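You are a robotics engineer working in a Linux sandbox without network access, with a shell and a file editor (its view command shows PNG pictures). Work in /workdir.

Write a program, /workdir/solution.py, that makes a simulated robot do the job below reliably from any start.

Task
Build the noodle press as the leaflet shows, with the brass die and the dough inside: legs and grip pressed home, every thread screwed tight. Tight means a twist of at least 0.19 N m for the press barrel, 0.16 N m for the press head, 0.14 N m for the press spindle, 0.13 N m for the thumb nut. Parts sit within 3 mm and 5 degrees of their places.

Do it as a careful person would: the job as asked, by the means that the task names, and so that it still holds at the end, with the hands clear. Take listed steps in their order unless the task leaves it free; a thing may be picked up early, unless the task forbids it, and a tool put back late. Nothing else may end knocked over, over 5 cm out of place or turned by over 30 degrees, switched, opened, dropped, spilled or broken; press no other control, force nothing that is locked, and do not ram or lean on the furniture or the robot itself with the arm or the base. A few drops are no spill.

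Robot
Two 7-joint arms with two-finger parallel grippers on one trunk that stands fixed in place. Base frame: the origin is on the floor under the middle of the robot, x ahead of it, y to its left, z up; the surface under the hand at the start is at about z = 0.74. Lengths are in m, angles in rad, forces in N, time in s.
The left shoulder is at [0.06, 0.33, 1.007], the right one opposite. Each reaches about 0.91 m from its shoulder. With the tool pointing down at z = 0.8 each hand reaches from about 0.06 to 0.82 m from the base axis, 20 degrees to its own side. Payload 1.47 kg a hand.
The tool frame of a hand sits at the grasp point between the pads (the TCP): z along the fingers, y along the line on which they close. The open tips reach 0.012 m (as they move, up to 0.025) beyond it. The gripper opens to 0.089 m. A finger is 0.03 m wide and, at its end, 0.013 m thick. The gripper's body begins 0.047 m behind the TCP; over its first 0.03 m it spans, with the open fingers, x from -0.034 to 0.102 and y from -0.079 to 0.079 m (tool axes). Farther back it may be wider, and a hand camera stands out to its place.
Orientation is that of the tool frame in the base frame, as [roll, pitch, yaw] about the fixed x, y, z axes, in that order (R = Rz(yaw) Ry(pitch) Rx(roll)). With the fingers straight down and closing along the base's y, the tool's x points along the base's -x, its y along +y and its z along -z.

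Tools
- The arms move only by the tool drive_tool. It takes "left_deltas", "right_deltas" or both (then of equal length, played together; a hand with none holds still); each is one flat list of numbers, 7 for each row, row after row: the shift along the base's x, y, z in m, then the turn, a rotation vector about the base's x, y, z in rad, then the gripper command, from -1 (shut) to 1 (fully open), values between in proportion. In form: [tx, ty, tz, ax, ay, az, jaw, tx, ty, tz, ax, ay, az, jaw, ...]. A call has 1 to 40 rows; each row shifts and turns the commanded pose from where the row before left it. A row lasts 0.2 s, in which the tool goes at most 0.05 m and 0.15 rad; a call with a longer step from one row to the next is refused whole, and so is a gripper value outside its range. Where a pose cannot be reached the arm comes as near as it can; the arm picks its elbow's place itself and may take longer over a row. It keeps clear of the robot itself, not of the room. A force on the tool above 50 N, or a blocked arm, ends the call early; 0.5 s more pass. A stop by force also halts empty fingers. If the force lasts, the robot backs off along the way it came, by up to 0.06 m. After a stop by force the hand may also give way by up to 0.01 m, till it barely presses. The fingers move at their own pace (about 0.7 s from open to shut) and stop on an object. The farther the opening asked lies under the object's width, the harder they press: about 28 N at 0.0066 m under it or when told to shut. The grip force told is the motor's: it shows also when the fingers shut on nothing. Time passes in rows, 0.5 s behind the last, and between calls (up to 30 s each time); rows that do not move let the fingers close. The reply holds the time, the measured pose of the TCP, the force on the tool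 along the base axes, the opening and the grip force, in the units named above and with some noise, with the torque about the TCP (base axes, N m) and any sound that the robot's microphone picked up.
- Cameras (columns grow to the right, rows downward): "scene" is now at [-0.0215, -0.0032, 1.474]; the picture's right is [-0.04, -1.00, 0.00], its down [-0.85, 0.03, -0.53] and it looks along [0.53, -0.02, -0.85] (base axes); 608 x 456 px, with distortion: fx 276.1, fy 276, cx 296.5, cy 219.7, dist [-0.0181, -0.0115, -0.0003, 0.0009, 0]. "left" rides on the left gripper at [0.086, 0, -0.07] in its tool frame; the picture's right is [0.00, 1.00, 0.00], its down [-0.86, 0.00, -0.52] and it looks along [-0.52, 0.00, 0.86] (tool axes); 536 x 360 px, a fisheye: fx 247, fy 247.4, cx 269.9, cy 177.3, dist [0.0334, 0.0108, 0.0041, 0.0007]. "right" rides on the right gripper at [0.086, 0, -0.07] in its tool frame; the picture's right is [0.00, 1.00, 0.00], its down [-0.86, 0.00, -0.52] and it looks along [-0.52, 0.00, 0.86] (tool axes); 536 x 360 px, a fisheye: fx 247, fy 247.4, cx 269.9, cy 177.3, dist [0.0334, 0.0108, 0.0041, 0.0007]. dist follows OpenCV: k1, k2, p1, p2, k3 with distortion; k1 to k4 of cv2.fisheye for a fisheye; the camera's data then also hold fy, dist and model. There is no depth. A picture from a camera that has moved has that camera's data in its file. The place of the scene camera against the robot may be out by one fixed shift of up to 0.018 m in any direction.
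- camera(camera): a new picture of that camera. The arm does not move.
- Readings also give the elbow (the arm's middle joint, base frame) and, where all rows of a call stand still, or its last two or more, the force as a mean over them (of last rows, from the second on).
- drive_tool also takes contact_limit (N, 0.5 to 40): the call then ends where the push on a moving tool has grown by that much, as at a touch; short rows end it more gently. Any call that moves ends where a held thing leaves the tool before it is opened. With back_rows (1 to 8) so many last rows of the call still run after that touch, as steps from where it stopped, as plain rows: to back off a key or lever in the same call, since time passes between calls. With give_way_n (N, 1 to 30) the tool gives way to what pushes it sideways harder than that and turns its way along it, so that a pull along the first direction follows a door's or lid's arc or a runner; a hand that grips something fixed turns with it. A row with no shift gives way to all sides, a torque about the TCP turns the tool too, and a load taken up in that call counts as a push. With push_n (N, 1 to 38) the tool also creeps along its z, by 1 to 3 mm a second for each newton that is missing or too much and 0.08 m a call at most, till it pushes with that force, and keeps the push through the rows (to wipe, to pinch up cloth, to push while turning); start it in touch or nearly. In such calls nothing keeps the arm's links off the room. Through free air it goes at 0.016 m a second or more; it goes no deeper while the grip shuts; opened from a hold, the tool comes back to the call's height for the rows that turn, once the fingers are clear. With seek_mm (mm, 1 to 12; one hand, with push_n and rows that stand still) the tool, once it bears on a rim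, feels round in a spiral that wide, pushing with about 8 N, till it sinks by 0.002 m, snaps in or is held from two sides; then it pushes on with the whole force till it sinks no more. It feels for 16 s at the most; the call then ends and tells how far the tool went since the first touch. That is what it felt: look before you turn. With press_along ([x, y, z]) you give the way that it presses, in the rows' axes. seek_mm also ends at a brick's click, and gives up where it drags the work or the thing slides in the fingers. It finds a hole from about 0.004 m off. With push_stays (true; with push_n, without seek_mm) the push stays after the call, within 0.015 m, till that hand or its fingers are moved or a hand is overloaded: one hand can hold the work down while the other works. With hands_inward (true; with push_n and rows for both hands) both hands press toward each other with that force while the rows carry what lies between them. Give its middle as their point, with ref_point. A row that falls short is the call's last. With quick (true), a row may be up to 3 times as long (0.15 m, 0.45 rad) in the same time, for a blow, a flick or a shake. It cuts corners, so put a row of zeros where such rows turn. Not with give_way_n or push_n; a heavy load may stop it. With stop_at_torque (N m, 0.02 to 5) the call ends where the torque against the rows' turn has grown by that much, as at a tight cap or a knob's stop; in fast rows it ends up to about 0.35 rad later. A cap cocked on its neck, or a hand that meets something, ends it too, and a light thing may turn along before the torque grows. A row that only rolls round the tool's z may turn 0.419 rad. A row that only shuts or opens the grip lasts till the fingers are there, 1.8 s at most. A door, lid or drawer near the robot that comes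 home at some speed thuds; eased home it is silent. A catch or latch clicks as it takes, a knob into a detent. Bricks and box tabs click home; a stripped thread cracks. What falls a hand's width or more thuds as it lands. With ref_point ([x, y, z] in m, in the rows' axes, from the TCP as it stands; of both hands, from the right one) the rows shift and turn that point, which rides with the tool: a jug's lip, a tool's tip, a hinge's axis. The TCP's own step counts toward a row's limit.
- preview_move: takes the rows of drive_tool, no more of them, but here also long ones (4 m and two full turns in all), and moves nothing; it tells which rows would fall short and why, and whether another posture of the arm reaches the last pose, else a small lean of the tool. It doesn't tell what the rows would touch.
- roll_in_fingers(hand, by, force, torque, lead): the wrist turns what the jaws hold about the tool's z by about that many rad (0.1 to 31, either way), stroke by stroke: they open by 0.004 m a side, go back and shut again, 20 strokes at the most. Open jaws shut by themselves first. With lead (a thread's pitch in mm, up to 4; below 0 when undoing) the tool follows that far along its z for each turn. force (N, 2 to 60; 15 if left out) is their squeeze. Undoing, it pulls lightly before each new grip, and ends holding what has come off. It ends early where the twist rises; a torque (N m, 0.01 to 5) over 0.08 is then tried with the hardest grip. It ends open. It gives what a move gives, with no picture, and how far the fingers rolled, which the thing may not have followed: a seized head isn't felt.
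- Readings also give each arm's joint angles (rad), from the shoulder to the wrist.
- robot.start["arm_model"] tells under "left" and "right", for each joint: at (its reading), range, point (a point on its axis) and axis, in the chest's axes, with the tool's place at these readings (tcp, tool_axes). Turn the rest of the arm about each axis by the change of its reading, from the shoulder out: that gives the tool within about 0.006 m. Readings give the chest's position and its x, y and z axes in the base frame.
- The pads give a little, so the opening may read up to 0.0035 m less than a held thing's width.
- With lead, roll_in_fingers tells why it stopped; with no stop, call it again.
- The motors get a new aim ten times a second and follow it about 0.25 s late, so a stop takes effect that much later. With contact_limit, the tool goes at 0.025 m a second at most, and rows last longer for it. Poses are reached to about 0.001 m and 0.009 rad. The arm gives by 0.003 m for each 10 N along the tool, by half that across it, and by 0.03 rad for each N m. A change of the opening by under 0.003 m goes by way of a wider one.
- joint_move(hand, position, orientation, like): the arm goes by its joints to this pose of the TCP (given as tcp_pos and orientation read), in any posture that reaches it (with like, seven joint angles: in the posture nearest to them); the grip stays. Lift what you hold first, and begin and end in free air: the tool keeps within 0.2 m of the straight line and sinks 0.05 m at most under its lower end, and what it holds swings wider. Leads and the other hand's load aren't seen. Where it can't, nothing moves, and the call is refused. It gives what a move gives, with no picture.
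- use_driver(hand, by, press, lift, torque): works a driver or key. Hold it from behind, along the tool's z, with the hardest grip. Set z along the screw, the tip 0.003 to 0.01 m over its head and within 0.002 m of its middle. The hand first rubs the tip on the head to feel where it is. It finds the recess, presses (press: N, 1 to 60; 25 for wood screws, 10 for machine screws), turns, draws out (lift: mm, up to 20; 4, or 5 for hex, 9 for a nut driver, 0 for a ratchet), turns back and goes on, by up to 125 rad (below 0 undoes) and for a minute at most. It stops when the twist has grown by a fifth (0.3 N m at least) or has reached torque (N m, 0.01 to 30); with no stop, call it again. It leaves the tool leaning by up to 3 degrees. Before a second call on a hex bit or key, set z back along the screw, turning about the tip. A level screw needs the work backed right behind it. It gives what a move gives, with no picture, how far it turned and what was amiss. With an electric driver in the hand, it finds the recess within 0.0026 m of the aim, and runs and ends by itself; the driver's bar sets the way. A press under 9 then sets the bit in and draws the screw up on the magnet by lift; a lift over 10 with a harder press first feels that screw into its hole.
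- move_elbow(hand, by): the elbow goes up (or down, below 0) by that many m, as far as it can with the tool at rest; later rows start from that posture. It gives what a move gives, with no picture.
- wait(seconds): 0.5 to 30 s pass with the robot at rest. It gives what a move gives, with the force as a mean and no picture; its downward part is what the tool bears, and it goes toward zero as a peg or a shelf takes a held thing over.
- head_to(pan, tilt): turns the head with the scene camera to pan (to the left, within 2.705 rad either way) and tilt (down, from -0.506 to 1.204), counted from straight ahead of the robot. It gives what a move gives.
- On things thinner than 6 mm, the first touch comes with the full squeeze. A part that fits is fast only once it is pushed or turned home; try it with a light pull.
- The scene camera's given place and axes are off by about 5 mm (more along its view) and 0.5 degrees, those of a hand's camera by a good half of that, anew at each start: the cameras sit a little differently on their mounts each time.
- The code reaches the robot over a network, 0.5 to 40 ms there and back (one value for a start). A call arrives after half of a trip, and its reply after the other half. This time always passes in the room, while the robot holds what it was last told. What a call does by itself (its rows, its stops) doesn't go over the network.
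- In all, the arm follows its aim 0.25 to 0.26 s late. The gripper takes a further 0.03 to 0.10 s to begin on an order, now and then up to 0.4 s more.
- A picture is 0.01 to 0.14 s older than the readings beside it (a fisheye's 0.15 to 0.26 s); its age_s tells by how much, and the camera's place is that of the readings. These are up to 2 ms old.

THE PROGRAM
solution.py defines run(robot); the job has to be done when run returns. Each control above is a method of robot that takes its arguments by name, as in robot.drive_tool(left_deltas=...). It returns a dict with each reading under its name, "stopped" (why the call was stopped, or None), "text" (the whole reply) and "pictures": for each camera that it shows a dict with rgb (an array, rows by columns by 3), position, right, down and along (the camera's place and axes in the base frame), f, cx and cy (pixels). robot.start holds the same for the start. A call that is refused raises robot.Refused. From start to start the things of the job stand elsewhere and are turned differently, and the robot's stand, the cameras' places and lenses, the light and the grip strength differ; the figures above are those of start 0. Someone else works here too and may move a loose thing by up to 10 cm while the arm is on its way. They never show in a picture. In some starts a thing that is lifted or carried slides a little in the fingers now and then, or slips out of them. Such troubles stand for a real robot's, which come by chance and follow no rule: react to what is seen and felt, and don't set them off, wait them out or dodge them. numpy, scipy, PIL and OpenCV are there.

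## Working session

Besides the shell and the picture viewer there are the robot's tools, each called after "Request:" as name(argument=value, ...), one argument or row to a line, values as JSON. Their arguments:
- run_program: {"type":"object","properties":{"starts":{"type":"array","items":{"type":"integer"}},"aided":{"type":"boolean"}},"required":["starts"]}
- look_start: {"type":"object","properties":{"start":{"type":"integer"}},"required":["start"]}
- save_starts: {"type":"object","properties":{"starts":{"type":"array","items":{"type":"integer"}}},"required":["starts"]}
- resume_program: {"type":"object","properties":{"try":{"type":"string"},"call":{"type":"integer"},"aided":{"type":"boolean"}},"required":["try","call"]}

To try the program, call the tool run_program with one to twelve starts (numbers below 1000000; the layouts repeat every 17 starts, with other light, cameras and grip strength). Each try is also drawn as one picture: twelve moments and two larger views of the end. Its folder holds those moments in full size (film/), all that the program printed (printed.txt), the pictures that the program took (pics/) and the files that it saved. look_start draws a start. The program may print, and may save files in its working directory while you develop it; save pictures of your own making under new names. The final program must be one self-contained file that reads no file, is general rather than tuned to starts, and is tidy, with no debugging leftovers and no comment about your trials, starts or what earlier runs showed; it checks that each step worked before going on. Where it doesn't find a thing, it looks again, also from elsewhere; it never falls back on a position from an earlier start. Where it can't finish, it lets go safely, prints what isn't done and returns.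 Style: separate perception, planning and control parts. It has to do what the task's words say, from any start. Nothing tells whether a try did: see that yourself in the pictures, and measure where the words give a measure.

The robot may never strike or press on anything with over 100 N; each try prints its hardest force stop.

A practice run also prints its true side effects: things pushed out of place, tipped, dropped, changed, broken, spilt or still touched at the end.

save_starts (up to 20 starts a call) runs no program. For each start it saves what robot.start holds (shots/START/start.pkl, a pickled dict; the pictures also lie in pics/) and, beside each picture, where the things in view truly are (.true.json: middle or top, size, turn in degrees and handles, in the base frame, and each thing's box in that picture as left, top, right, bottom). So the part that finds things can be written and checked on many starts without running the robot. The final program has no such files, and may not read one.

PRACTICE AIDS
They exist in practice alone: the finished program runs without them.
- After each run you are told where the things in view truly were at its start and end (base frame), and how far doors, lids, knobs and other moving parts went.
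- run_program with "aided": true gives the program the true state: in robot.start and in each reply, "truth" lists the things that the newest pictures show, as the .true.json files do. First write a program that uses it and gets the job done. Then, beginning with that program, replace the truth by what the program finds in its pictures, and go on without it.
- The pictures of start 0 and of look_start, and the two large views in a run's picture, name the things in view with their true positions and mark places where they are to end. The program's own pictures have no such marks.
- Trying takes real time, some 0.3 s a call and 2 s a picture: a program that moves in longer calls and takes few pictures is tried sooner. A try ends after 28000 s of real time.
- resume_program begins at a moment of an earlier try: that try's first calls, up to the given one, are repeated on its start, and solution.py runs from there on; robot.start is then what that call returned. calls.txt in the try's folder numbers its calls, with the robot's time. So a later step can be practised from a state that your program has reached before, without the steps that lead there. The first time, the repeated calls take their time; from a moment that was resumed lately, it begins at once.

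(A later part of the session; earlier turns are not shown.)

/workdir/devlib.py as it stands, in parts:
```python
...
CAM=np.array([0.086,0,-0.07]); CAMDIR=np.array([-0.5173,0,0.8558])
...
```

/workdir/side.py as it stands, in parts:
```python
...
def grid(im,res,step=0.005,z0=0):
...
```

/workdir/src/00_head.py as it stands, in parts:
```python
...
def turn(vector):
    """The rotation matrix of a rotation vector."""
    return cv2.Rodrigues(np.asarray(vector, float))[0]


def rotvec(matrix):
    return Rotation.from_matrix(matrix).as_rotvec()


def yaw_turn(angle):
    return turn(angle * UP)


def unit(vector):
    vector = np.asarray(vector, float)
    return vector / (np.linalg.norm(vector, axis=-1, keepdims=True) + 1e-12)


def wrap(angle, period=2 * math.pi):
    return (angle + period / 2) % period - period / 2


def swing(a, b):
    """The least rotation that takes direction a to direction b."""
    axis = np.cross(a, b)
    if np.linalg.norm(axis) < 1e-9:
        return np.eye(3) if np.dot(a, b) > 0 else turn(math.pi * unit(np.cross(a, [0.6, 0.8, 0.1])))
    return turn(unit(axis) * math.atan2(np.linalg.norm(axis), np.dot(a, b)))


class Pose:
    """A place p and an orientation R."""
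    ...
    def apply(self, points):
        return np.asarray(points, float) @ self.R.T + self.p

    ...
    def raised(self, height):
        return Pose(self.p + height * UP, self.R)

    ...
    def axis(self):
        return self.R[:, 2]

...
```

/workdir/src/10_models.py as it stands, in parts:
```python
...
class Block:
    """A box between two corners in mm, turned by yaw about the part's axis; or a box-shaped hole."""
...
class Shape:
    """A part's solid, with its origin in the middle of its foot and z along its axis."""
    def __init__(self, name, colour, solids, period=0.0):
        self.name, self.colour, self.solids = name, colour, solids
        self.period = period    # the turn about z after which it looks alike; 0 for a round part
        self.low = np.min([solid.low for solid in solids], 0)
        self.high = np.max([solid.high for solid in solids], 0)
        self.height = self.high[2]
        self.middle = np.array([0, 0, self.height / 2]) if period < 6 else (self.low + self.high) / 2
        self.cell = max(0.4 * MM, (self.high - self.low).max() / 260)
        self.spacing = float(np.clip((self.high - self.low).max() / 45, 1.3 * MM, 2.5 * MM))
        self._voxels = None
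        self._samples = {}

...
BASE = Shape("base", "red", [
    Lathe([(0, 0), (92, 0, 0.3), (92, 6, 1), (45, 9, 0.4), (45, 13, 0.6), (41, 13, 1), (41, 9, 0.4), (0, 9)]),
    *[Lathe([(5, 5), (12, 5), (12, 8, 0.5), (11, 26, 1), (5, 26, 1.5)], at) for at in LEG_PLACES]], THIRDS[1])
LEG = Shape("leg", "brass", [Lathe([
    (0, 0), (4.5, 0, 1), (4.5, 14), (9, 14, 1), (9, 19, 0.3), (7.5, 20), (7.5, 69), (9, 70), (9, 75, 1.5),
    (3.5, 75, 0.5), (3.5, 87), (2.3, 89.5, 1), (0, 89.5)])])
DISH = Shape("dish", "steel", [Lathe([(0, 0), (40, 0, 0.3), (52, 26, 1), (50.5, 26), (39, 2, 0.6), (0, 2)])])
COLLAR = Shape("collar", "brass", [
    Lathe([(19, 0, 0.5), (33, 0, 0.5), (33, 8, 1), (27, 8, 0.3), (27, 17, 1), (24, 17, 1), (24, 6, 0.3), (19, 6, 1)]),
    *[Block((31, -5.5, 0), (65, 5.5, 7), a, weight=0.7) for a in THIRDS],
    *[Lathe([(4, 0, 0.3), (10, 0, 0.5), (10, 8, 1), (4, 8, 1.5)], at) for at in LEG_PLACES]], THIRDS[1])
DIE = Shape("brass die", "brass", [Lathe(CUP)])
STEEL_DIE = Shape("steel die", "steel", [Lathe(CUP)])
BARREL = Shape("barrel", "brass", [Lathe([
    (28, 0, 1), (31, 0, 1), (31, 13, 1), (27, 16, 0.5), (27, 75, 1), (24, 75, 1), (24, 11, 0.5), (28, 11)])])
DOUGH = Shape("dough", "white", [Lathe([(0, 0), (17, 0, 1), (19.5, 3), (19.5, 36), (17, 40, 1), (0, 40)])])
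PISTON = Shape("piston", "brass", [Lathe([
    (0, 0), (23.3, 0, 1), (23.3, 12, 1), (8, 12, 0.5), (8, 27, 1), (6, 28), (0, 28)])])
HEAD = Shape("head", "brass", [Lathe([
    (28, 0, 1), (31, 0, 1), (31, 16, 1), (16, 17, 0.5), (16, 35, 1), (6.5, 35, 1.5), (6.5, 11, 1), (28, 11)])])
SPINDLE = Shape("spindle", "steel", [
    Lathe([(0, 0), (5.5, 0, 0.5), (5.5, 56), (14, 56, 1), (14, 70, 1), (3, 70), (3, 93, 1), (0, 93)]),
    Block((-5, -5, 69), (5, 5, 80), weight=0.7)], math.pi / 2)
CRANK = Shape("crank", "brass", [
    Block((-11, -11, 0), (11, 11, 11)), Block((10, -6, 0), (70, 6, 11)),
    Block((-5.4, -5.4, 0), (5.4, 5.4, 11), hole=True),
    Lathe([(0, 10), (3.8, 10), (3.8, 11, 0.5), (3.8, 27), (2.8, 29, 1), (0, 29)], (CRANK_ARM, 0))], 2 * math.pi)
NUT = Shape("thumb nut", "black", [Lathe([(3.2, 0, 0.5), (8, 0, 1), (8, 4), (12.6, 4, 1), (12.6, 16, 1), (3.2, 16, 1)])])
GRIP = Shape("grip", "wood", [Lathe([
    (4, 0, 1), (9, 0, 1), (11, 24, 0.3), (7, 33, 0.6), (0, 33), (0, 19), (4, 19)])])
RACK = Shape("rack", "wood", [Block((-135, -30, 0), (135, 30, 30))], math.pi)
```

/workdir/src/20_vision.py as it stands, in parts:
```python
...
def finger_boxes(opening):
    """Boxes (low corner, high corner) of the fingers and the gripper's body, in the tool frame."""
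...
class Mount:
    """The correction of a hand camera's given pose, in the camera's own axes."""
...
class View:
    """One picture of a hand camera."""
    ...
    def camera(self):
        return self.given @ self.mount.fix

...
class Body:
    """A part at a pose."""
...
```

View /workdir/m1.png

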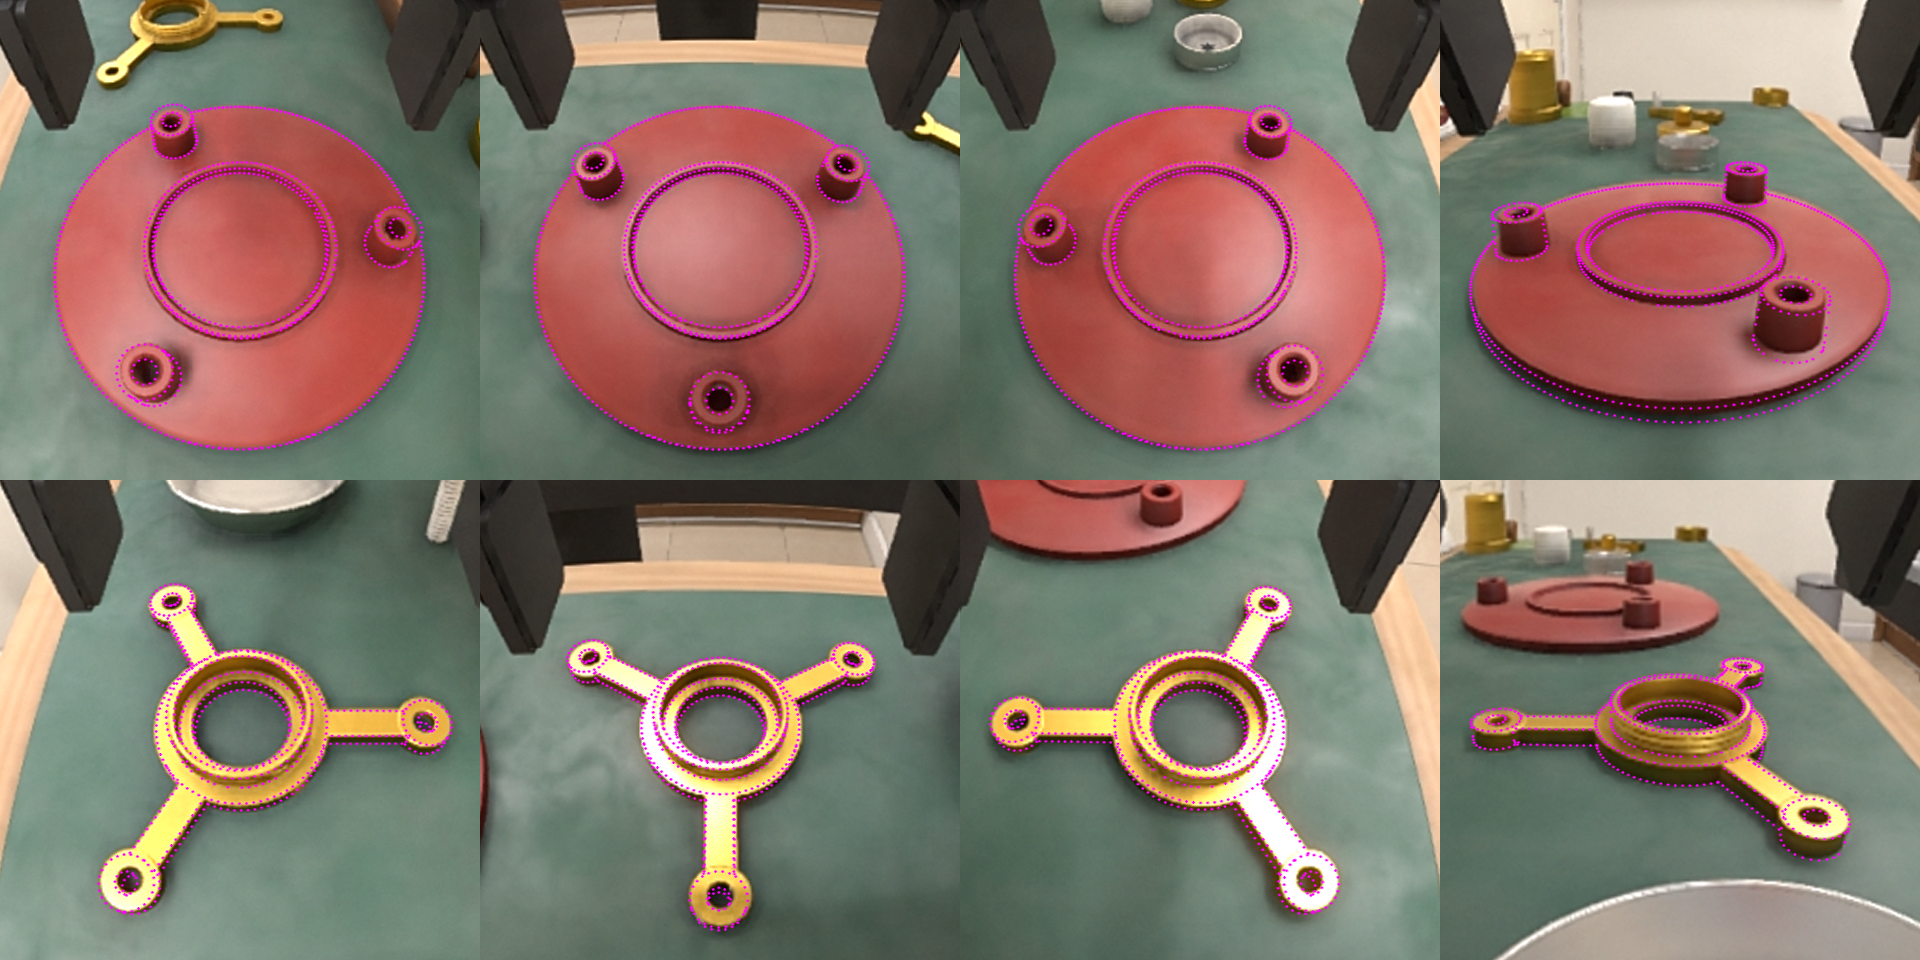

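```bash
cd /workdir; cat > src/40_plan.py <<'E'
# ======================================================================================
# PLANNING
# ======================================================================================

DOWN = np.diag([-1.0, 1.0, -1.0])      # fingers down, closing along y, the camera on the robot's side


def pointing_down(yaw):
    """The tool's orientation with the fingers down and the camera looking toward that bearing."""
    return yaw_turn(yaw) @ DOWN


class Kinematics:
    """An arm's joints. Postures are sought with the elbow up, in line with the hand, so it stays off the walls."""

    def __init__(self, start, hand):
        model = start["arm_model"][hand]
        self.zero, self.limits = np.array(model["at"]), np.array(model["range"])
        self.points, self.axes = np.array(model["point"]), unit(model["axis"])
        self.tool = Pose(model["tcp"], Rotation.from_matrix(np.array(model["tool_axes"]).T).as_matrix())
        self.chest = Pose(start["chest position"], np.array(start["chest axes"]).T)
        self.shoulder = self.chest.apply(self.points[0])

    def forward(self, angles):
        """The tool's pose, and each joint's place and axis."""
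        R, p = self.chest.R, self.chest.p
        points, axes = np.empty((7, 3)), np.empty((7, 3))
        for i in range(7):
            points[i], axes[i] = R @ self.points[i] + p, R @ self.axes[i]
            R = R @ turn(self.axes[i] * (angles[i] - self.zero[i]))
            p = points[i] - R @ self.points[i]
        return Pose(p, R) @ self.tool, points, axes

    def _first_guess(self, pose):
        wrist = pose.apply([0, 0, -0.2]) - self.shoulder
        bearing = math.atan2(wrist[1], wrist[0]) * np.sign(self.axes[0][2])
        stretch = np.clip((np.hypot(*wrist[:2]) - 0.25) / 0.45, 0, 1)
        angles = np.array([bearing, 1.3 * stretch - 0.4, 0, 2.7 - 1.6 * stretch, 0, 0.8 + 0.4 * stretch, 0])
        tool, _, axes = self.forward(angles)
        angles[6] = rotvec(swing(pose.axis, tool.axis) @ pose.R @ tool.R.T) @ axes[6]
        return angles

    def solve(self, pose, near=None):
        """The joint angles for a pose, or None where it is out of easy reach.

        With near, the posture follows on from that one, so the wrist does not unwind on the way.
        """
        angles = self._first_guess(pose) if near is None else np.array(near, float)
        free = [0, 1, 3, 4, 5, 6]
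        for _ in range(40):
            tool, points, axes = self.forward(angles)
            error = np.r_[pose.p - tool.p, 0.3 * cv2.Rodrigues(pose.R @ tool.R.T)[0].ravel()]
            if np.abs(error).max() < 2e-4:
                break
            jacobian = np.r_[np.cross(axes, tool.p - points).T, 0.3 * axes.T][:, free]
            step = jacobian.T @ np.linalg.solve(jacobian @ jacobian.T + 2e-4 * np.eye(6), error)
            angles[free] += step / max(1, np.abs(step).max() / 0.5)
        else:
            return None
        if near is None:
            angles[6] = wrap(angles[6])
        margins = np.array([0.1, 0.1, 0.1, 0.06, 0.1, 0.1, 0.12])
        within = (angles > self.limits[:, 0] + margins).all() and (angles < self.limits[:, 1] - margins).all()
        return angles if within and angles[3] > 0.75 else None


def hand_boxes(opening):
    """Boxes round the whole hand with its camera, in the tool frame."""
    return finger_boxes(opening) + [(np.array([0.03, -0.025, -0.14]), np.array([0.104, 0.025, -0.048])),
                                    (np.array([-0.05, -0.05, -0.29]), np.array([0.05, 0.05, -0.16]))]


def box_distance(points, low, high):
    return np.linalg.norm(np.maximum(np.maximum(low - points, points - high), 0), axis=1)


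def box_corners(low, high):
    return np.array([np.where([i & 1, i & 2, i & 4], high, low) for i in range(8)])


class World:
    """What is known of the table and the things on it."""

    def __init__(self, table, board, shoulders):
        self.table, self.board = table, board
        self.things = []
        angle, height = (grid.ravel() for grid in np.meshgrid(np.arange(0, 6.28, 0.3), np.arange(0.74, 1.1, 0.02)))
        self.fixed = np.vstack([np.c_[x + 0.085 * np.cos(angle), y + 0.085 * np.sin(angle), height]
                                for x, y, _ in shoulders])

    def on_board(self, points, margin=0.0):
        local = self.board.pose.local(points)[..., :2]
        return (np.abs(local) < self.board.shape.high[:2] - margin).all(-1)

    def floor(self, points):
        """The height of the board or table under these points."""
        return np.where(self.on_board(points), self.board.top[2], self.table)

    def cloud(self, without=()):
        return np.vstack([self.fixed] + [body.points() for body in self.things if body not in without])

    def clearance(self, tool, opening, cloud):
        """The least distance from the hand to the cloud's points, and its least height over the table or board."""
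        local = tool.local(cloud[np.abs(cloud - tool.p).max(1) < 0.32])
        boxes = hand_boxes(opening)
        gap = min(box_distance(local, low, high).min(initial=1.0) for low, high in boxes)
        corners = tool.apply(np.vstack([box_corners(low, high) for low, high in boxes]))
        return gap, (corners[:, 2] - np.where(self.on_board(corners, -0.004), self.board.top[2], self.table)).min()


E
cat > src/50_arm.py <<'E'
# ======================================================================================
# CONTROL
# ======================================================================================

WIDEST = 0.089


class Trouble(Exception):
    """A step did not go as planned."""


class Dropped(Trouble):
    """The held part is no longer in the fingers."""


class Link:
    """The robot, with its newest readings."""

    def __init__(self, robot):
        self.robot, self.readings = robot, robot.start

    def call(self, control, **arguments):
        reply = getattr(self.robot, control)(**arguments)
        if "time" in reply:
            self.readings = reply
        return reply


class Arm:
    """One arm with its gripper and camera."""

    def __init__(self, link, hand):
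        self.link, self.hand = link, hand
        self.kinematics = Kinematics(link.robot.start, hand)
        self.mount = Mount()
        self.asked = self.opening      # the opening that the fingers were last told
        self.load = None               # the body in the fingers

    def read(self, name):
        return np.array(self.link.readings[f"{self.hand}_{name}"], float)

    @property
    def pose(self):
        return Pose(self.read("tcp_pos"), Rotation.from_euler("xyz", self.read("orientation")).as_matrix())

    @property
    def opening(self):
        return float(self.read("opening"))

    @property
    def angles(self):
        return self.read("joint angles")

    def drive(self, steps, **options):
        """Plays rows of (shift, turn); gives the reason of a stop, or None."""
        jaw = float(np.clip(2 * self.asked / WIDEST - 1, -1, 1))
        for first in range(0, len(steps), 40):
            rows = [float(value) for step in steps[first:first + 40] for value in (*step, jaw)]
            stopped = self.link.call("drive_tool", **{f"{self.hand}_deltas": rows}, **options)["stopped"]
            if stopped:
                return stopped
        return None

    def steps_through(self, poses, speed=1.0):
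        """Rows along straight legs through these poses, starting and ending gently."""
        poses = [self.pose] + list(poses)
        shifts = [b.p - a.p for a, b in zip(poses, poses[1:])]
        turns = [rotvec(b.R @ a.R.T) for a, b in zip(poses, poses[1:])]
        marks = np.r_[0, np.cumsum([max(np.linalg.norm(s) / 0.047, np.linalg.norm(t) / 0.14, 1e-6) / speed
                                    for s, t in zip(shifts, turns)])]
        ramp = int(np.clip(math.ceil(2.2 * math.sqrt(marks[-1] * speed)), 1, 4))
        pace = np.convolve(np.ones(math.ceil(marks[-1])), np.hanning(ramp + 2)[1:-1])
        steps, last = [], poses[0]
        for mark in np.cumsum(pace) / pace.sum() * marks[-1]:
            leg = min(np.searchsorted(marks, mark, "right"), len(shifts)) - 1
            share = (mark - marks[leg]) / (marks[leg + 1] - marks[leg])
            pose = Pose(poses[leg].p + share * shifts[leg], turn(share * turns[leg]) @ poses[leg].R)
            steps.append(np.r_[pose.p - last.p, rotvec(pose.R @ last.R.T)])
            last = pose
        return steps

    def glide(self, *poses, speed=1.0, rest=1):
        return self.drive(self.steps_through(poses, speed) + [np.zeros(6)] * rest)

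    def swing_to(self, pose, angles):
        """Goes to a pose by the joints, which also puts the elbow back up."""
        return self.link.call("joint_move", hand=self.hand, position=pose.p.tolist(), like=angles.tolist(),
                              orientation=Rotation.from_matrix(pose.R).as_euler("xyz").tolist())["stopped"]

    def set_opening(self, width):
        self.asked = float(np.clip(width, 0, WIDEST))
        return self.drive([np.zeros(6)])

    def look(self):
        picture = self.link.call("camera", camera=self.hand)["pictures"][self.hand]
        return View(picture, self.pose, self.opening, self.mount)


E
cat >> src/10_models.py <<'E'
E
python3 - <<'E'
s=open('/workdir/src/10_models.py').read()
s=s.replace('''RACK = Shape("rack", "wood", [Block((-135, -30, 0), (135, 30, 30))], math.pi)
''','''RACK = Shape("rack", "wood", [Block((-30, -135, 0), (30, 135, 30))], math.pi)
BOARD = Shape("board", "green", [Block((-175, -430, 0), (175, 430, 10))], math.pi)
''')
s=s.replace("self.spacing = float(np.clip((self.high - self.low).max() / 45, 1.3 * MM, 2.5 * MM))","self.spacing = float(np.clip((self.high - self.low).max() / 60, 1.3 * MM, 6 * MM))")
open('/workdir/src/10_models.py','w').write(s)
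E
cat > devtail.py <<'E'
# ---- dev helpers
import time,pickle,traceback
T0=time.time()
np.set_printoptions(precision=4,suppress=True,linewidth=200)
def log(*a):
    with open('log.txt','a') as f: print(*a,file=f)
NAMES={'press base':BASE,'noodle dish':DISH,'three-armed collar':COLLAR,'brass die':DIE,'rice dough':DOUGH,'piston':PISTON,'crank':CRANK,'press leg':LEG,'press barrel':BARREL,'press head':HEAD,'press spindle':SPINDLE,'thumb nut':NUT,'wooden grip':GRIP,'steel die':STEEL_DIE}
def true_body(t):
    sh=NAMES[t['name']]; yaw=math.radians(t['yaw']); c=np.array(t['centre'])
    if sh in (BASE,COLLAR): yaw+=math.pi/2
    R=yaw_turn(yaw); mid=(sh.low+sh.high)/2
    return Body(sh,Pose(c-R@mid,R))
def true_world(robot,arms):
    T=robot.start['truth']; legs=sorted([t['centre'] for t in T if t['name']=='press leg'],key=lambda c:c[1])
    m=np.array(legs[1]); yaw=math.atan2(legs[2][1]-legs[0][1],legs[2][0]-legs[0][0])-math.pi/2; R=yaw_turn(yaw)
    w=World(0.74,Body(BOARD,Pose((m+R@[-0.12,-0.31,0])*[1,1,0]+[0,0,0.74],R)),[a.kinematics.shoulder for a in arms.values()])
    w.things=[true_body(t) for t in T if t['name'] in NAMES]+[Body(RACK,Pose((m+R@[0,-0.035,0])*[1,1,0]+[0,0,0.75],R))]
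    y,z=(g.ravel() for g in np.meshgrid(np.arange(-0.45,0.06,0.01),np.arange(0,0.28,0.01)))
    y2,x2,z2=(g.ravel() for g in np.meshgrid(np.arange(0.45,0.6,0.02),np.arange(-0.2,0.25,0.02),np.arange(0,0.09,0.02)))
    w.fixed=np.vstack([w.fixed,w.board.pose.apply(np.c_[0.23+0.3*z,y,z]),w.board.pose.apply(np.c_[x2,y2,z2])])
    return w
def show(a,tag=''):
    l=a.link.readings; h=a.hand
    log(tag,'t',l['time'],'p',l[h+'_tcp_pos'],'F',l.get(h+'_mean force') or l[h+'_contact_force'],'T',l[h+'_ft_torque'],'w',l[h+'_opening'],'g',l[h+'_gripper_force'],'|',said(l))
def said(l):
    return ' | '.join(x.split('; the commanded')[0] for x in l['text'].split('\n') if not x.startswith(('time','left_','right_','chest','head pan','left joints','right joints')))
def st(link,*names):
    for t in link.readings['truth']:
        if t['name'] in names: log('   TRUE',t['name'],t['centre'],t['yaw'],t['tilt'],t['foot_top_z'])
E
cat > mk.sh <<'E'
#!/bin/bash
# mk.sh experiment.py : sources + dev helpers + experiment
cd /workdir; cat src/*.py devtail.py "$@" > solution.py; python3 -m py_compile solution.py && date
E
chmod +x mk.sh
cat > e1.py <<'E'
CAMDIR=np.array([-0.5173,0,0.8558]); CAM=np.array([0.086,0,-0.07])
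def run(robot):
    link=Link(robot); arms={h:Arm(link,h) for h in HANDS}; w=true_world(robot,arms)
    b=w.things[0].pose.p
    case={(0.48,0.07):0,(0.476,0.017):1,(0.53,0.02):2,(0.43,0.02):3,(0.38,0.02):4}[(round(b[0],3),round(b[1],3))]
    h='left' if case in(2,3) else 'right'; a=arms[h]; o=arms['right' if h=='left' else 'left']
    park=Pose([0.33,0.38*(1 if o.hand=='left' else -1),1.12],pointing_down(np.pi)); o.swing_to(park,o.kinematics.solve(park))
    if case==4:
        rng=np.random.default_rng(0); P=Pose([0.45,0,0.9],pointing_down(2.0)); a.swing_to(P,a.kinematics.solve(P))
        def err(tag,P): log(tag,link.readings['time'],(a.pose.p-P.p)*1000,rotvec(a.pose.R@P.R.T)*1000)
        for k in range(12):
            d=rng.normal(size=3)*[0.04,0.04,0.015]*(1 if k%2 else 0.3); Q=Pose(P.p+d,pointing_down(2+rng.normal()*0.3*(k%2)))
            a.glide(Q,rest=k//6+1); err('glide',Q)
            if k%3==0:
                link.call('wait',seconds=0.5); err('  wait',Q)
            for j in range(2):
                a.glide(Q); err('  again',Q)
        log(a.angles)
        for Q in ([0.3,-0.35,0.9],[0.6,-0.4,0.9],[0.45,0,1.0],[0.3,-0.2,0.9],[0.45,0,1.0],[0.55,-0.4,0.9],[0.45,0,1.0]):
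            Q=Pose(Q,pointing_down(2.5)); a.glide(Q); err('far',Q); log(a.angles,a.kinematics.solve(Q))
        return
    shapes={0:[BASE,DIE,PISTON,HEAD,NUT,GRIP],1:[BASE,BARREL,CRANK,DOUGH,GRIP,DIE],2:[BASE,COLLAR,DISH,SPINDLE,LEG],3:[BASE,COLLAR,DISH,SPINDLE,LEG]}[case]
    cloud=w.cloud(); idx=[]
    for sh in shapes:
        body=[t for t in w.things if t.shape is sh][-1]
        for tilt,yaws in ((0,(1.7,3.2,4.7)),(0.45,(0.9,-1.3)),(0.75,(1.6,-0.7))):
            for y0 in yaws:
                found=None
                for dist in np.arange(0.135,0.26,0.015)+(0.05 if sh is BASE else 0):
                    for dy in (0,0.3,-0.3,0.6,-0.6,0.9,-0.9):
                        R=yaw_turn(y0+dy)@turn([0,-tilt,0])@DOWN
                        P=Pose(body.middle-R@CAMDIR*dist-R@CAM,R)
                        if min(min(w.clearance(P.raised(z),0.089,cloud)) for z in(0,0.02,0.05,0.09))<0.012: continue
                        H=Pose([P.p[0],P.p[1],0.93],R); q=a.kinematics.solve(H)
                        if q is None or abs(q[4])>1.6 or a.kinematics.solve(P,q) is None: continue
                        found=P,H,q; break
                    if found: break
                if not found: continue
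                P,H,q=found
                try:
                    a.swing_to(H,q); a.glide(P,rest=3); a.look(); idx.append(sh.name); a.glide(H,rest=0)
                except robot.Refused as e: log('refused',str(e)[:100])
    pickle.dump(dict(idx=idx,truth=robot.start['truth'],hand=h),open('idx.pkl','wb'))
E
./mk.sh e1.py
```

```text
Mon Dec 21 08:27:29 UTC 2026
```

Request:
run_program(
  starts=[16,12,5,1,3],
  aided=true,
)

```text
start 16: the program ran to its end; ended at 332 s after 169 calls; force stops 0; side effects: none; picture: runs/010_start16/film.png
truly, at the start (base frame, m): press base middle [0.48, 0.07, 0.763], turned -90.0 degrees; noodle dish middle [0.484, 0.424, 0.763], turned -36.0 degrees; three-armed collar middle [0.423, 0.244, 0.758], turned -177.0 degrees; brass die middle [0.524, -0.341, 0.759], turned 33.0 degrees; rice dough middle [0.383, -0.347, 0.77], turned 54.0 degrees; piston middle [0.477, -0.222, 0.764], turned -86.0 degrees; crank middle [0.651, 0.057, 0.764], turned -35.0 degrees; press leg middle [0.63, 0.45, 0.81], turned -90.0 degrees; press leg middle [0.63, 0.38, 0.81], turned -90.0 degrees; press leg middle [0.63, 0.31, 0.81], turned -90.0 degrees; press barrel middle [0.566, -0.111, 0.787], turned 59.0 degrees; press head middle [0.604, -0.211, 0.767], turned -82.0 degrees; press spindle middle [0.66, 0.184, 0.796], turned -95.0 degrees; thumb nut middle [0.65, -0.025, 0.758], turned -28.0 degrees; wooden grip middle [0.384, -0.193, 0.766], turned -47.0 degrees; steel die middle [0.475, -0.085, 0.759], turned -90.0 degrees
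truly, at the end (base frame, m): press base middle [0.48, 0.07, 0.763], turned -90.0 degrees; noodle dish middle [0.484, 0.424, 0.763], turned -36.0 degrees; three-armed collar middle [0.423, 0.244, 0.758], turned -177.0 degrees; brass die middle [0.524, -0.341, 0.759], turned 33.0 degrees; rice dough middle [0.383, -0.347, 0.77], turned 54.0 degrees; piston middle [0.477, -0.222, 0.764], turned -86.0 degrees; crank middle [0.651, 0.057, 0.764], turned -35.0 degrees; press leg middle [0.63, 0.45, 0.81], turned -90.0 degrees; press leg middle [0.63, 0.38, 0.81], turned -90.0 degrees; press leg middle [0.63, 0.31, 0.81], turned -90.0 degrees; press barrel middle [0.566, -0.111, 0.787], turned 59.0 degrees; press head middle [0.604, -0.211, 0.767], turned -82.0 degrees; press spindle middle [0.66, 0.184, 0.796], turned -95.0 degrees; thumb nut middle [0.65, -0.025, 0.758], turned -28.0 degrees; wooden grip middle [0.448, -0.162, 0.766], turned -42.0 degrees; steel die middle [0.475, -0.085, 0.759], turned -90.0 degrees

start 12: the program ran to its end; ended at 321 s after 169 calls; force stops 0; side effects: none; picture: runs/010_start12/film.png
truly, at the start (base frame, m): press base middle [0.476, 0.017, 0.763], turned -90.0 degrees; noodle dish middle [0.439, 0.386, 0.763], turned 101.0 degrees; three-armed collar middle [0.436, 0.216, 0.758], turned -100.0 degrees; brass die middle [0.365, -0.262, 0.759], turned 124.0 degrees; rice dough middle [0.517, -0.411, 0.77], turned 116.0 degrees; piston middle [0.545, -0.246, 0.764], turned 107.0 degrees; crank middle [0.403, -0.135, 0.764], turned -99.0 degrees; press leg middle [0.622, 0.398, 0.81], turned -90.0 degrees; press leg middle [0.623, 0.328, 0.81], turned -90.0 degrees; press leg middle [0.624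, 0.258, 0.81], turned -90.0 degrees; press barrel middle [0.57, -0.159, 0.787], turned -123.0 degrees; press head middle [0.595, -0.332, 0.767], turned -12.0 degrees; press spindle middle [0.71, 0.299, 0.786], turned 48.0 degrees; thumb nut middle [0.322, -0.139, 0.752], turned 113.0 degrees; wooden grip middle [0.444, -0.389, 0.766], turned -145.0 degrees; steel die middle [0.472, -0.138, 0.759], turned -90.0 degrees
truly, at the end (base frame, m): press base middle [0.476, 0.017, 0.763], turned -90.0 degrees; noodle dish middle [0.439, 0.386, 0.763], turned 101.0 degrees; three-armed collar middle [0.436, 0.216, 0.758], turned -100.0 degrees; brass die middle [0.365, -0.262, 0.759], turned 124.0 degrees; rice dough middle [0.517, -0.411, 0.77], turned 116.0 degrees; piston middle [0.545, -0.246, 0.764], turned 107.0 degrees; crank middle [0.403, -0.135, 0.764], turned -99.0 degrees; press leg middle [0.622, 0.398, 0.81], turned -90.0 degrees; press leg middle [0.623, 0.328, 0.81], turned -90.0 degrees; press leg middle [0.624, 0.258, 0.81], turned -90.0 degrees; press barrel middle [0.57, -0.159, 0.787], turned -123.0 degrees; press head middle [0.595, -0.332, 0.767], turned -12.0 degrees; press spindle middle [0.71, 0.299, 0.786], turned 48.0 degrees; thumb nut middle [0.322, -0.139, 0.752], turned 113.0 degrees; wooden grip middle [0.444, -0.389, 0.766], turned -145.0 degrees; steel die middle [0.472, -0.138, 0.759], turned -90.0 degrees

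start 5: the program ran to its end; ended at 263 s after 141 calls; force stops 0; side effects: none; picture: runs/010_start5/film.png
truly, at the start (base frame, m): press base middle [0.53, 0.02, 0.763], turned -90.0 degrees; noodle dish middle [0.48, 0.37, 0.763], turned -90.0 degrees; three-armed collar middle [0.498, 0.21, 0.758], turned -90.0 degrees; brass die middle [0.415, -0.396, 0.759], turned 83.0 degrees; rice dough middle [0.589, -0.189, 0.77], turned -93.0 degrees; piston middle [0.528, -0.215, 0.764], turned -173.0 degrees; crank middle [0.526, -0.29, 0.764], turned -23.0 degrees; press leg middle [0.68, 0.4, 0.81], turned -90.0 degrees; press leg middle [0.68, 0.33, 0.81], turned -90.0 degrees; press leg middle [0.68, 0.26, 0.81], turned -90.0 degrees; press barrel middle [0.694, -0.307, 0.787], turned 68.0 degrees; press head middle [0.709, 0.086, 0.767], turned -2.0 degrees; press spindle middle [0.582, 0.331, 0.796], turned 26.0 degrees; thumb nut middle [0.607, -0.42, 0.75], turned -18.0 degrees; wooden grip middle [0.677, -0.376, 0.766], turned -68.0 degrees; steel die middle [0.525, -0.135, 0.759], turned -90.0 degrees
truly, at the end (base frame, m): press base middle [0.53, 0.02, 0.763], turned -90.0 degrees; noodle dish middle [0.48, 0.37, 0.763], turned -90.0 degrees; three-armed collar middle [0.498, 0.21, 0.758], turned -90.0 degrees; brass die middle [0.415, -0.396, 0.759], turned 83.0 degrees; rice dough middle [0.589, -0.189, 0.77], turned -93.0 degrees; piston middle [0.528, -0.215, 0.764], turned -173.0 degrees; crank middle [0.526, -0.29, 0.764], turned -23.0 degrees; press leg middle [0.68, 0.4, 0.81], turned -90.0 degrees; press leg middle [0.68, 0.33, 0.81], turned -90.0 degrees; press leg middle [0.68, 0.26, 0.81], turned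 -90.0 degrees; press barrel middle [0.694, -0.307, 0.787], turned 68.0 degrees; press head middle [0.709, 0.086, 0.767], turned -2.0 degrees; press spindle middle [0.582, 0.331, 0.796], turned 26.0 degrees; thumb nut middle [0.607, -0.42, 0.75], turned -18.0 degrees; wooden grip middle [0.677, -0.376, 0.766], turned -68.0 degrees; wooden block middle [0.68, 0.295, 0.765], turned -90.0 degrees

start 1: the program ran to its end; ended at 256 s after 137 calls; force stops 0; side effects: none; picture: runs/010_start1/film.png
truly, at the start (base frame, m): press base middle [0.43, 0.02, 0.763], turned -90.0 degrees; noodle dish middle [0.448, 0.389, 0.763], turned -117.0 degrees; three-armed collar middle [0.401, 0.22, 0.758], turned -84.0 degrees; brass die middle [0.472, -0.266, 0.759], turned -50.0 degrees; rice dough middle [0.506, -0.373, 0.77], turned 36.0 degrees; piston middle [0.609, -0.429, 0.759], turned -44.0 degrees; crank middle [0.46, -0.435, 0.754], turned 8.0 degrees; press leg middle [0.58, 0.4, 0.81], turned -90.0 degrees; press leg middle [0.58, 0.33, 0.81], turned -90.0 degrees; press leg middle [0.58, 0.26, 0.81], turned -90.0 degrees; press barrel middle [0.598, 0.018, 0.787], turned -126.0 degrees; press head middle [0.548, -0.173, 0.767], turned 119.0 degrees; press spindle middle [0.663, 0.293, 0.786], turned -150.0 degrees; thumb nut middle [0.272, -0.047, 0.748], turned -24.0 degrees; wooden grip middle [0.383, -0.42, 0.757], turned 14.0 degrees; green board middle [0.46, 0.02, 0.745], turned -90.0 degrees
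truly, at the end (base frame, m): press base middle [0.43, 0.02, 0.763], turned -90.0 degrees; noodle dish middle [0.448, 0.389, 0.763], turned -117.0 degrees; three-armed collar middle [0.401, 0.22, 0.758], turned -84.0 degrees; brass die middle [0.472, -0.266, 0.759], turned -50.0 degrees; rice dough middle [0.506, -0.373, 0.77], turned 36.0 degrees; piston middle [0.609, -0.429, 0.759], turned -44.0 degrees; crank middle [0.46, -0.435, 0.754], turned 8.0 degrees; press leg middle [0.58, 0.4, 0.81], turned -90.0 degrees; press leg middle [0.58, 0.33, 0.81], turned -90.0 degrees; press leg middle [0.58, 0.26, 0.81], turned -90.0 degrees; press barrel middle [0.598, 0.018, 0.787], turned -126.0 degrees; press head middle [0.548, -0.173, 0.767], turned 119.0 degrees; press spindle middle [0.663, 0.293, 0.786], turned -150.0 degrees; thumb nut middle [0.272, -0.047, 0.748], turned -24.0 degrees; wooden grip middle [0.383, -0.42, 0.757], turned 14.0 degrees; wooden block middle [0.58, 0.295, 0.765], turned -90.0 degrees

start 3: the program ran to its end; ended at 77 s after 49 calls; force stops 0; side effects: none; picture: runs/010_start3/film.png
truly, at the start (base frame, m): press base middle [0.38, 0.02, 0.763], turned -90.0 degrees; noodle dish middle [0.353, 0.394, 0.763], turned 77.0 degrees; three-armed collar middle [0.396, 0.219, 0.758], turned -162.0 degrees; brass die middle [0.421, -0.27, 0.759], turned 38.0 degrees; rice dough middle [0.412, -0.34, 0.77], turned -105.0 degrees; piston middle [0.319, -0.408, 0.764], turned 147.0 degrees; crank middle [0.271, -0.315, 0.764], turned -26.0 degrees; press leg middle [0.53, 0.4, 0.81], turned -90.0 degrees; press leg middle [0.53, 0.33, 0.81], turned -90.0 degrees; press leg middle [0.53, 0.26, 0.81],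 turned -90.0 degrees; press barrel middle [0.538, 0.037, 0.787], turned 166.0 degrees; press head middle [0.516, -0.271, 0.767], turned -23.0 degrees; press spindle middle [0.616, 0.325, 0.786], turned -81.0 degrees; thumb nut middle [0.297, -0.236, 0.758], turned 39.0 degrees; wooden grip middle [0.449, -0.43, 0.75], turned 167.0 degrees; wooden block middle [0.53, 0.295, 0.765], turned -90.0 degrees
truly, at the end (base frame, m): press base middle [0.38, 0.02, 0.763], turned -90.0 degrees; noodle dish middle [0.353, 0.394, 0.763], turned 77.0 degrees; three-armed collar middle [0.396, 0.219, 0.758], turned -162.0 degrees; brass die middle [0.421, -0.27, 0.759], turned 38.0 degrees; rice dough middle [0.412, -0.34, 0.77], turned -105.0 degrees; piston middle [0.319, -0.408, 0.764], turned 147.0 degrees; crank middle [0.271, -0.315, 0.764], turned -26.0 degrees; press leg middle [0.53, 0.4, 0.81], turned -90.0 degrees; press leg middle [0.53, 0.33, 0.81], turned -90.0 degrees; press leg middle [0.53, 0.26, 0.81], turned -90.0 degrees; press barrel middle [0.538, 0.037, 0.787], turned 166.0 degrees; press head middle [0.516, -0.271, 0.767], turned -23.0 degrees; press spindle middle [0.616, 0.325, 0.786], turned -81.0 degrees; thumb nut middle [0.297, -0.236, 0.758], turned 39.0 degrees; wooden grip middle [0.449, -0.43, 0.75], turned 167.0 degrees; green board middle [0.41, 0.02, 0.745], turned -90.0 degrees
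```

```bash
cd /workdir; cat runs/010*/log.txt | cut -c1-140
```

```text
glide 10.0 [ 0.0912 -0.1147 -0.1819] [-2.4819  0.6139  1.5911]
  wait 11.0 [ 0.0912 -0.0147 -0.2819] [-2.4819  0.6139  1.5911]
  again 11.9 [-0.2088 -0.1147  0.5181] [7.0267 1.4704 1.5871]
  again 12.8 [-0.3088  0.8853 -0.3819] [-2.4794  0.6238 -6.4089]
glide 14.7 [-0.5732  0.0362 -0.76  ] [-1.2193 -3.1701  4.4707]
  again 15.6 [-0.5732 -1.1638  0.04  ] [-1.9913 -3.8173 -4.5284]
  again 16.6 [ 0.1268  0.3362 -0.46  ] [0.0059 6.0904 4.4775]
glide 18.5 [ 2.0448 -0.3149  1.1047] [ 6.0413 -1.1873 -0.4163]
  again 19.4 [-0.7552  0.1851 -0.4953] [-3.4661 -2.0377  1.5935]
  again 20.3 [ 0.3448  0.3851 -0.0953] [-3.4661 -2.0377  1.5935]
glide 21.8 [-0.3988 -1.2483 -0.2113] [ 4.5642  2.5893 -3.7231]
  wait 22.8 [-0.1988 -1.3483 -0.3113] [ 4.5642  2.5893 -3.7231]
  again 23.7 [ 0.0012 -0.4483  0.7887] [ 4.5616  2.5939 -1.7232]
  again 24.6 [-0.3988  1.1517 -0.2113] [-3.7395 -6.5033 -3.7131]
glide 26.4 [ 1.0311 -0.5044 -0.1523] [-4.5714  5.1542  3.586 ]
  again 27.3 [-0.8689  0.4956 -0.0523] [ 4.1536 -4.2456  3.5871]
  again 28.2 [ 0.1311 -0.4044  0.0477] [ 3.9734  5.7549 -4.3966]
glide 29.7 [ 1.1414 -0.2585 -0.3221] [-5.1148 -1.1726 -1.8643]
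  again 30.6 [-0.8586  0.7415  0.9779] [ 2.5337 -0.3423  7.138 ]
  again 31.5 [-0.6586 -0.3585 -1.7221] [ 2.5319 -0.3549 -2.862 ]
glide 33.2 [-1.0416  1.7719  1.6457] [-4.3004 -2.6188 -0.4059]
  wait 34.2 [-1.1416  1.9719  1.6457] [-5.2084 -0.6393  2.5887]
  again 35.2 [ 0.9584 -0.2281 -0.3543] [-5.2091 -0.6341  0.5887]
  again 36.1 [-0.3416 -0.2281 -0.2543] [ 5.1335 -1.5981  1.5855]
glide 37.4 [1.409  0.5922 0.2443] [ 3.3711 -0.4148 -1.6571]
  again 38.3 [-0.091   0.3922 -0.0557] [-5.2389 -0.3003 -1.6587]
  again 39.2 [ 0.109  -0.8078 -0.1557] [ 3.59    1.8105 -1.6539]
glide 40.5 [-1.3893 -0.5901  1.234 ] [-4.3    -0.2155 -0.4105]
  again 41.4 [ 0.6107  0.3099 -0.766 ] [4.2999 0.2177 0.5895]
  again 42.4 [-0.7893 -0.1901 -0.166 ] [-5.2083 -3.0373  0.5944]
glide 44.7 [ 1.0531  0.4845 -0.0596] [ 3.2549  6.3986 -1.4311]
  wait 45.7 [ 1.0531  0.4845 -0.0596] [ 3.2549  6.3986 -1.4311]
  again 46.6 [-0.5469  0.0845  0.0404] [ 4.298  -3.5784 -1.4367]
  again 47.5 [ 0.0531  0.0845 -0.1596] [-4.4231 -2.8235 -1.4407]
glide 49.8 [ 1.0088 -1.0671 -1.0564] [-0.669   1.4453  8.5927]
  again 50.7 [-0.4912 -0.2671  0.5436] [-0.6625  1.4483 -0.4073]
  again 51.6 [0.6088 0.6329 0.2436] [-0.6625  1.4483 -0.4073]
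glide 54.1 [-0.1782 -0.2431  1.4297] [ 6.743   4.0544 -3.4974]
  again 55.1 [-0.2782  0.2569 -0.7703] [-2.982  -4.0341 -3.4859]
  again 56.0 [-0.4782  0.2569  0.5297] [-1.3563  0.8348  3.5152]
[ 0.637  0.18   0.037  1.951 -0.009  1.012  1.229]
far 58.9 [ 0.9 -1.2 -0.1] [-1.317  -2.7598  2.5935]
[ 0.218 -0.817 -0.305  2.875 -0.255  1.072  0.768] [-0.0841 -0.7877  0.      2.882   0.      1.0473  0.5581]
far 61.6 [-1.2  2.3 -1.6] [-1.6711  3.7569 -5.4037]
[ 0.258  0.337 -0.428  1.843  0.162  0.998  0.412] [-0.1296  0.3106  0.      1.841  -0.0001  0.9899  0.5126]
far 64.9 [ 1.4 -3.4  1.6] [ 7.473   0.6571 -0.4213]
[ 0.738  0.11  -0.047  1.81   0.012  1.218  1.328] [ 0.7017  0.1167  0.      1.8059 -0.0001  1.2187  1.3439]
far 67.5 [-0.9  1.1  1. ] [-2.4727 -0.6499  0.5911]
[ 0.684 -0.641 -0.18   2.793 -0.131  0.986  1.251] [ 0.4957 -0.6308  0.      2.7966 -0.      0.9757  1.1379]
far 70.0 [-1.2 -1.  -1.3] [-2.472  -0.6523  2.5911]
[ 0.771  0.115 -0.072  1.812  0.007  1.216  1.337] [ 0.7017  0.1167  0.      1.8059 -0.0001  1.2187  1.3439]
far 73.3 [ 2.6 -0.5  1.1] [-2.4727 -0.6499  0.5911]
[ 0.358  0.187 -0.524  2.039  0.113  0.944  0.417] [-0.1426  0.1563  0.      2.0517 -0.0001  0.9335  0.4996]
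far 76.6 [1.  1.6 0.4] [ 4.0751 -0.5486 -0.4109]
[ 0.775  0.122 -0.077  1.799  0.014  1.218  1.335] [ 0.7017  0.1167  0.      1.8059 -0.0001  1.2187  1.3439]
```

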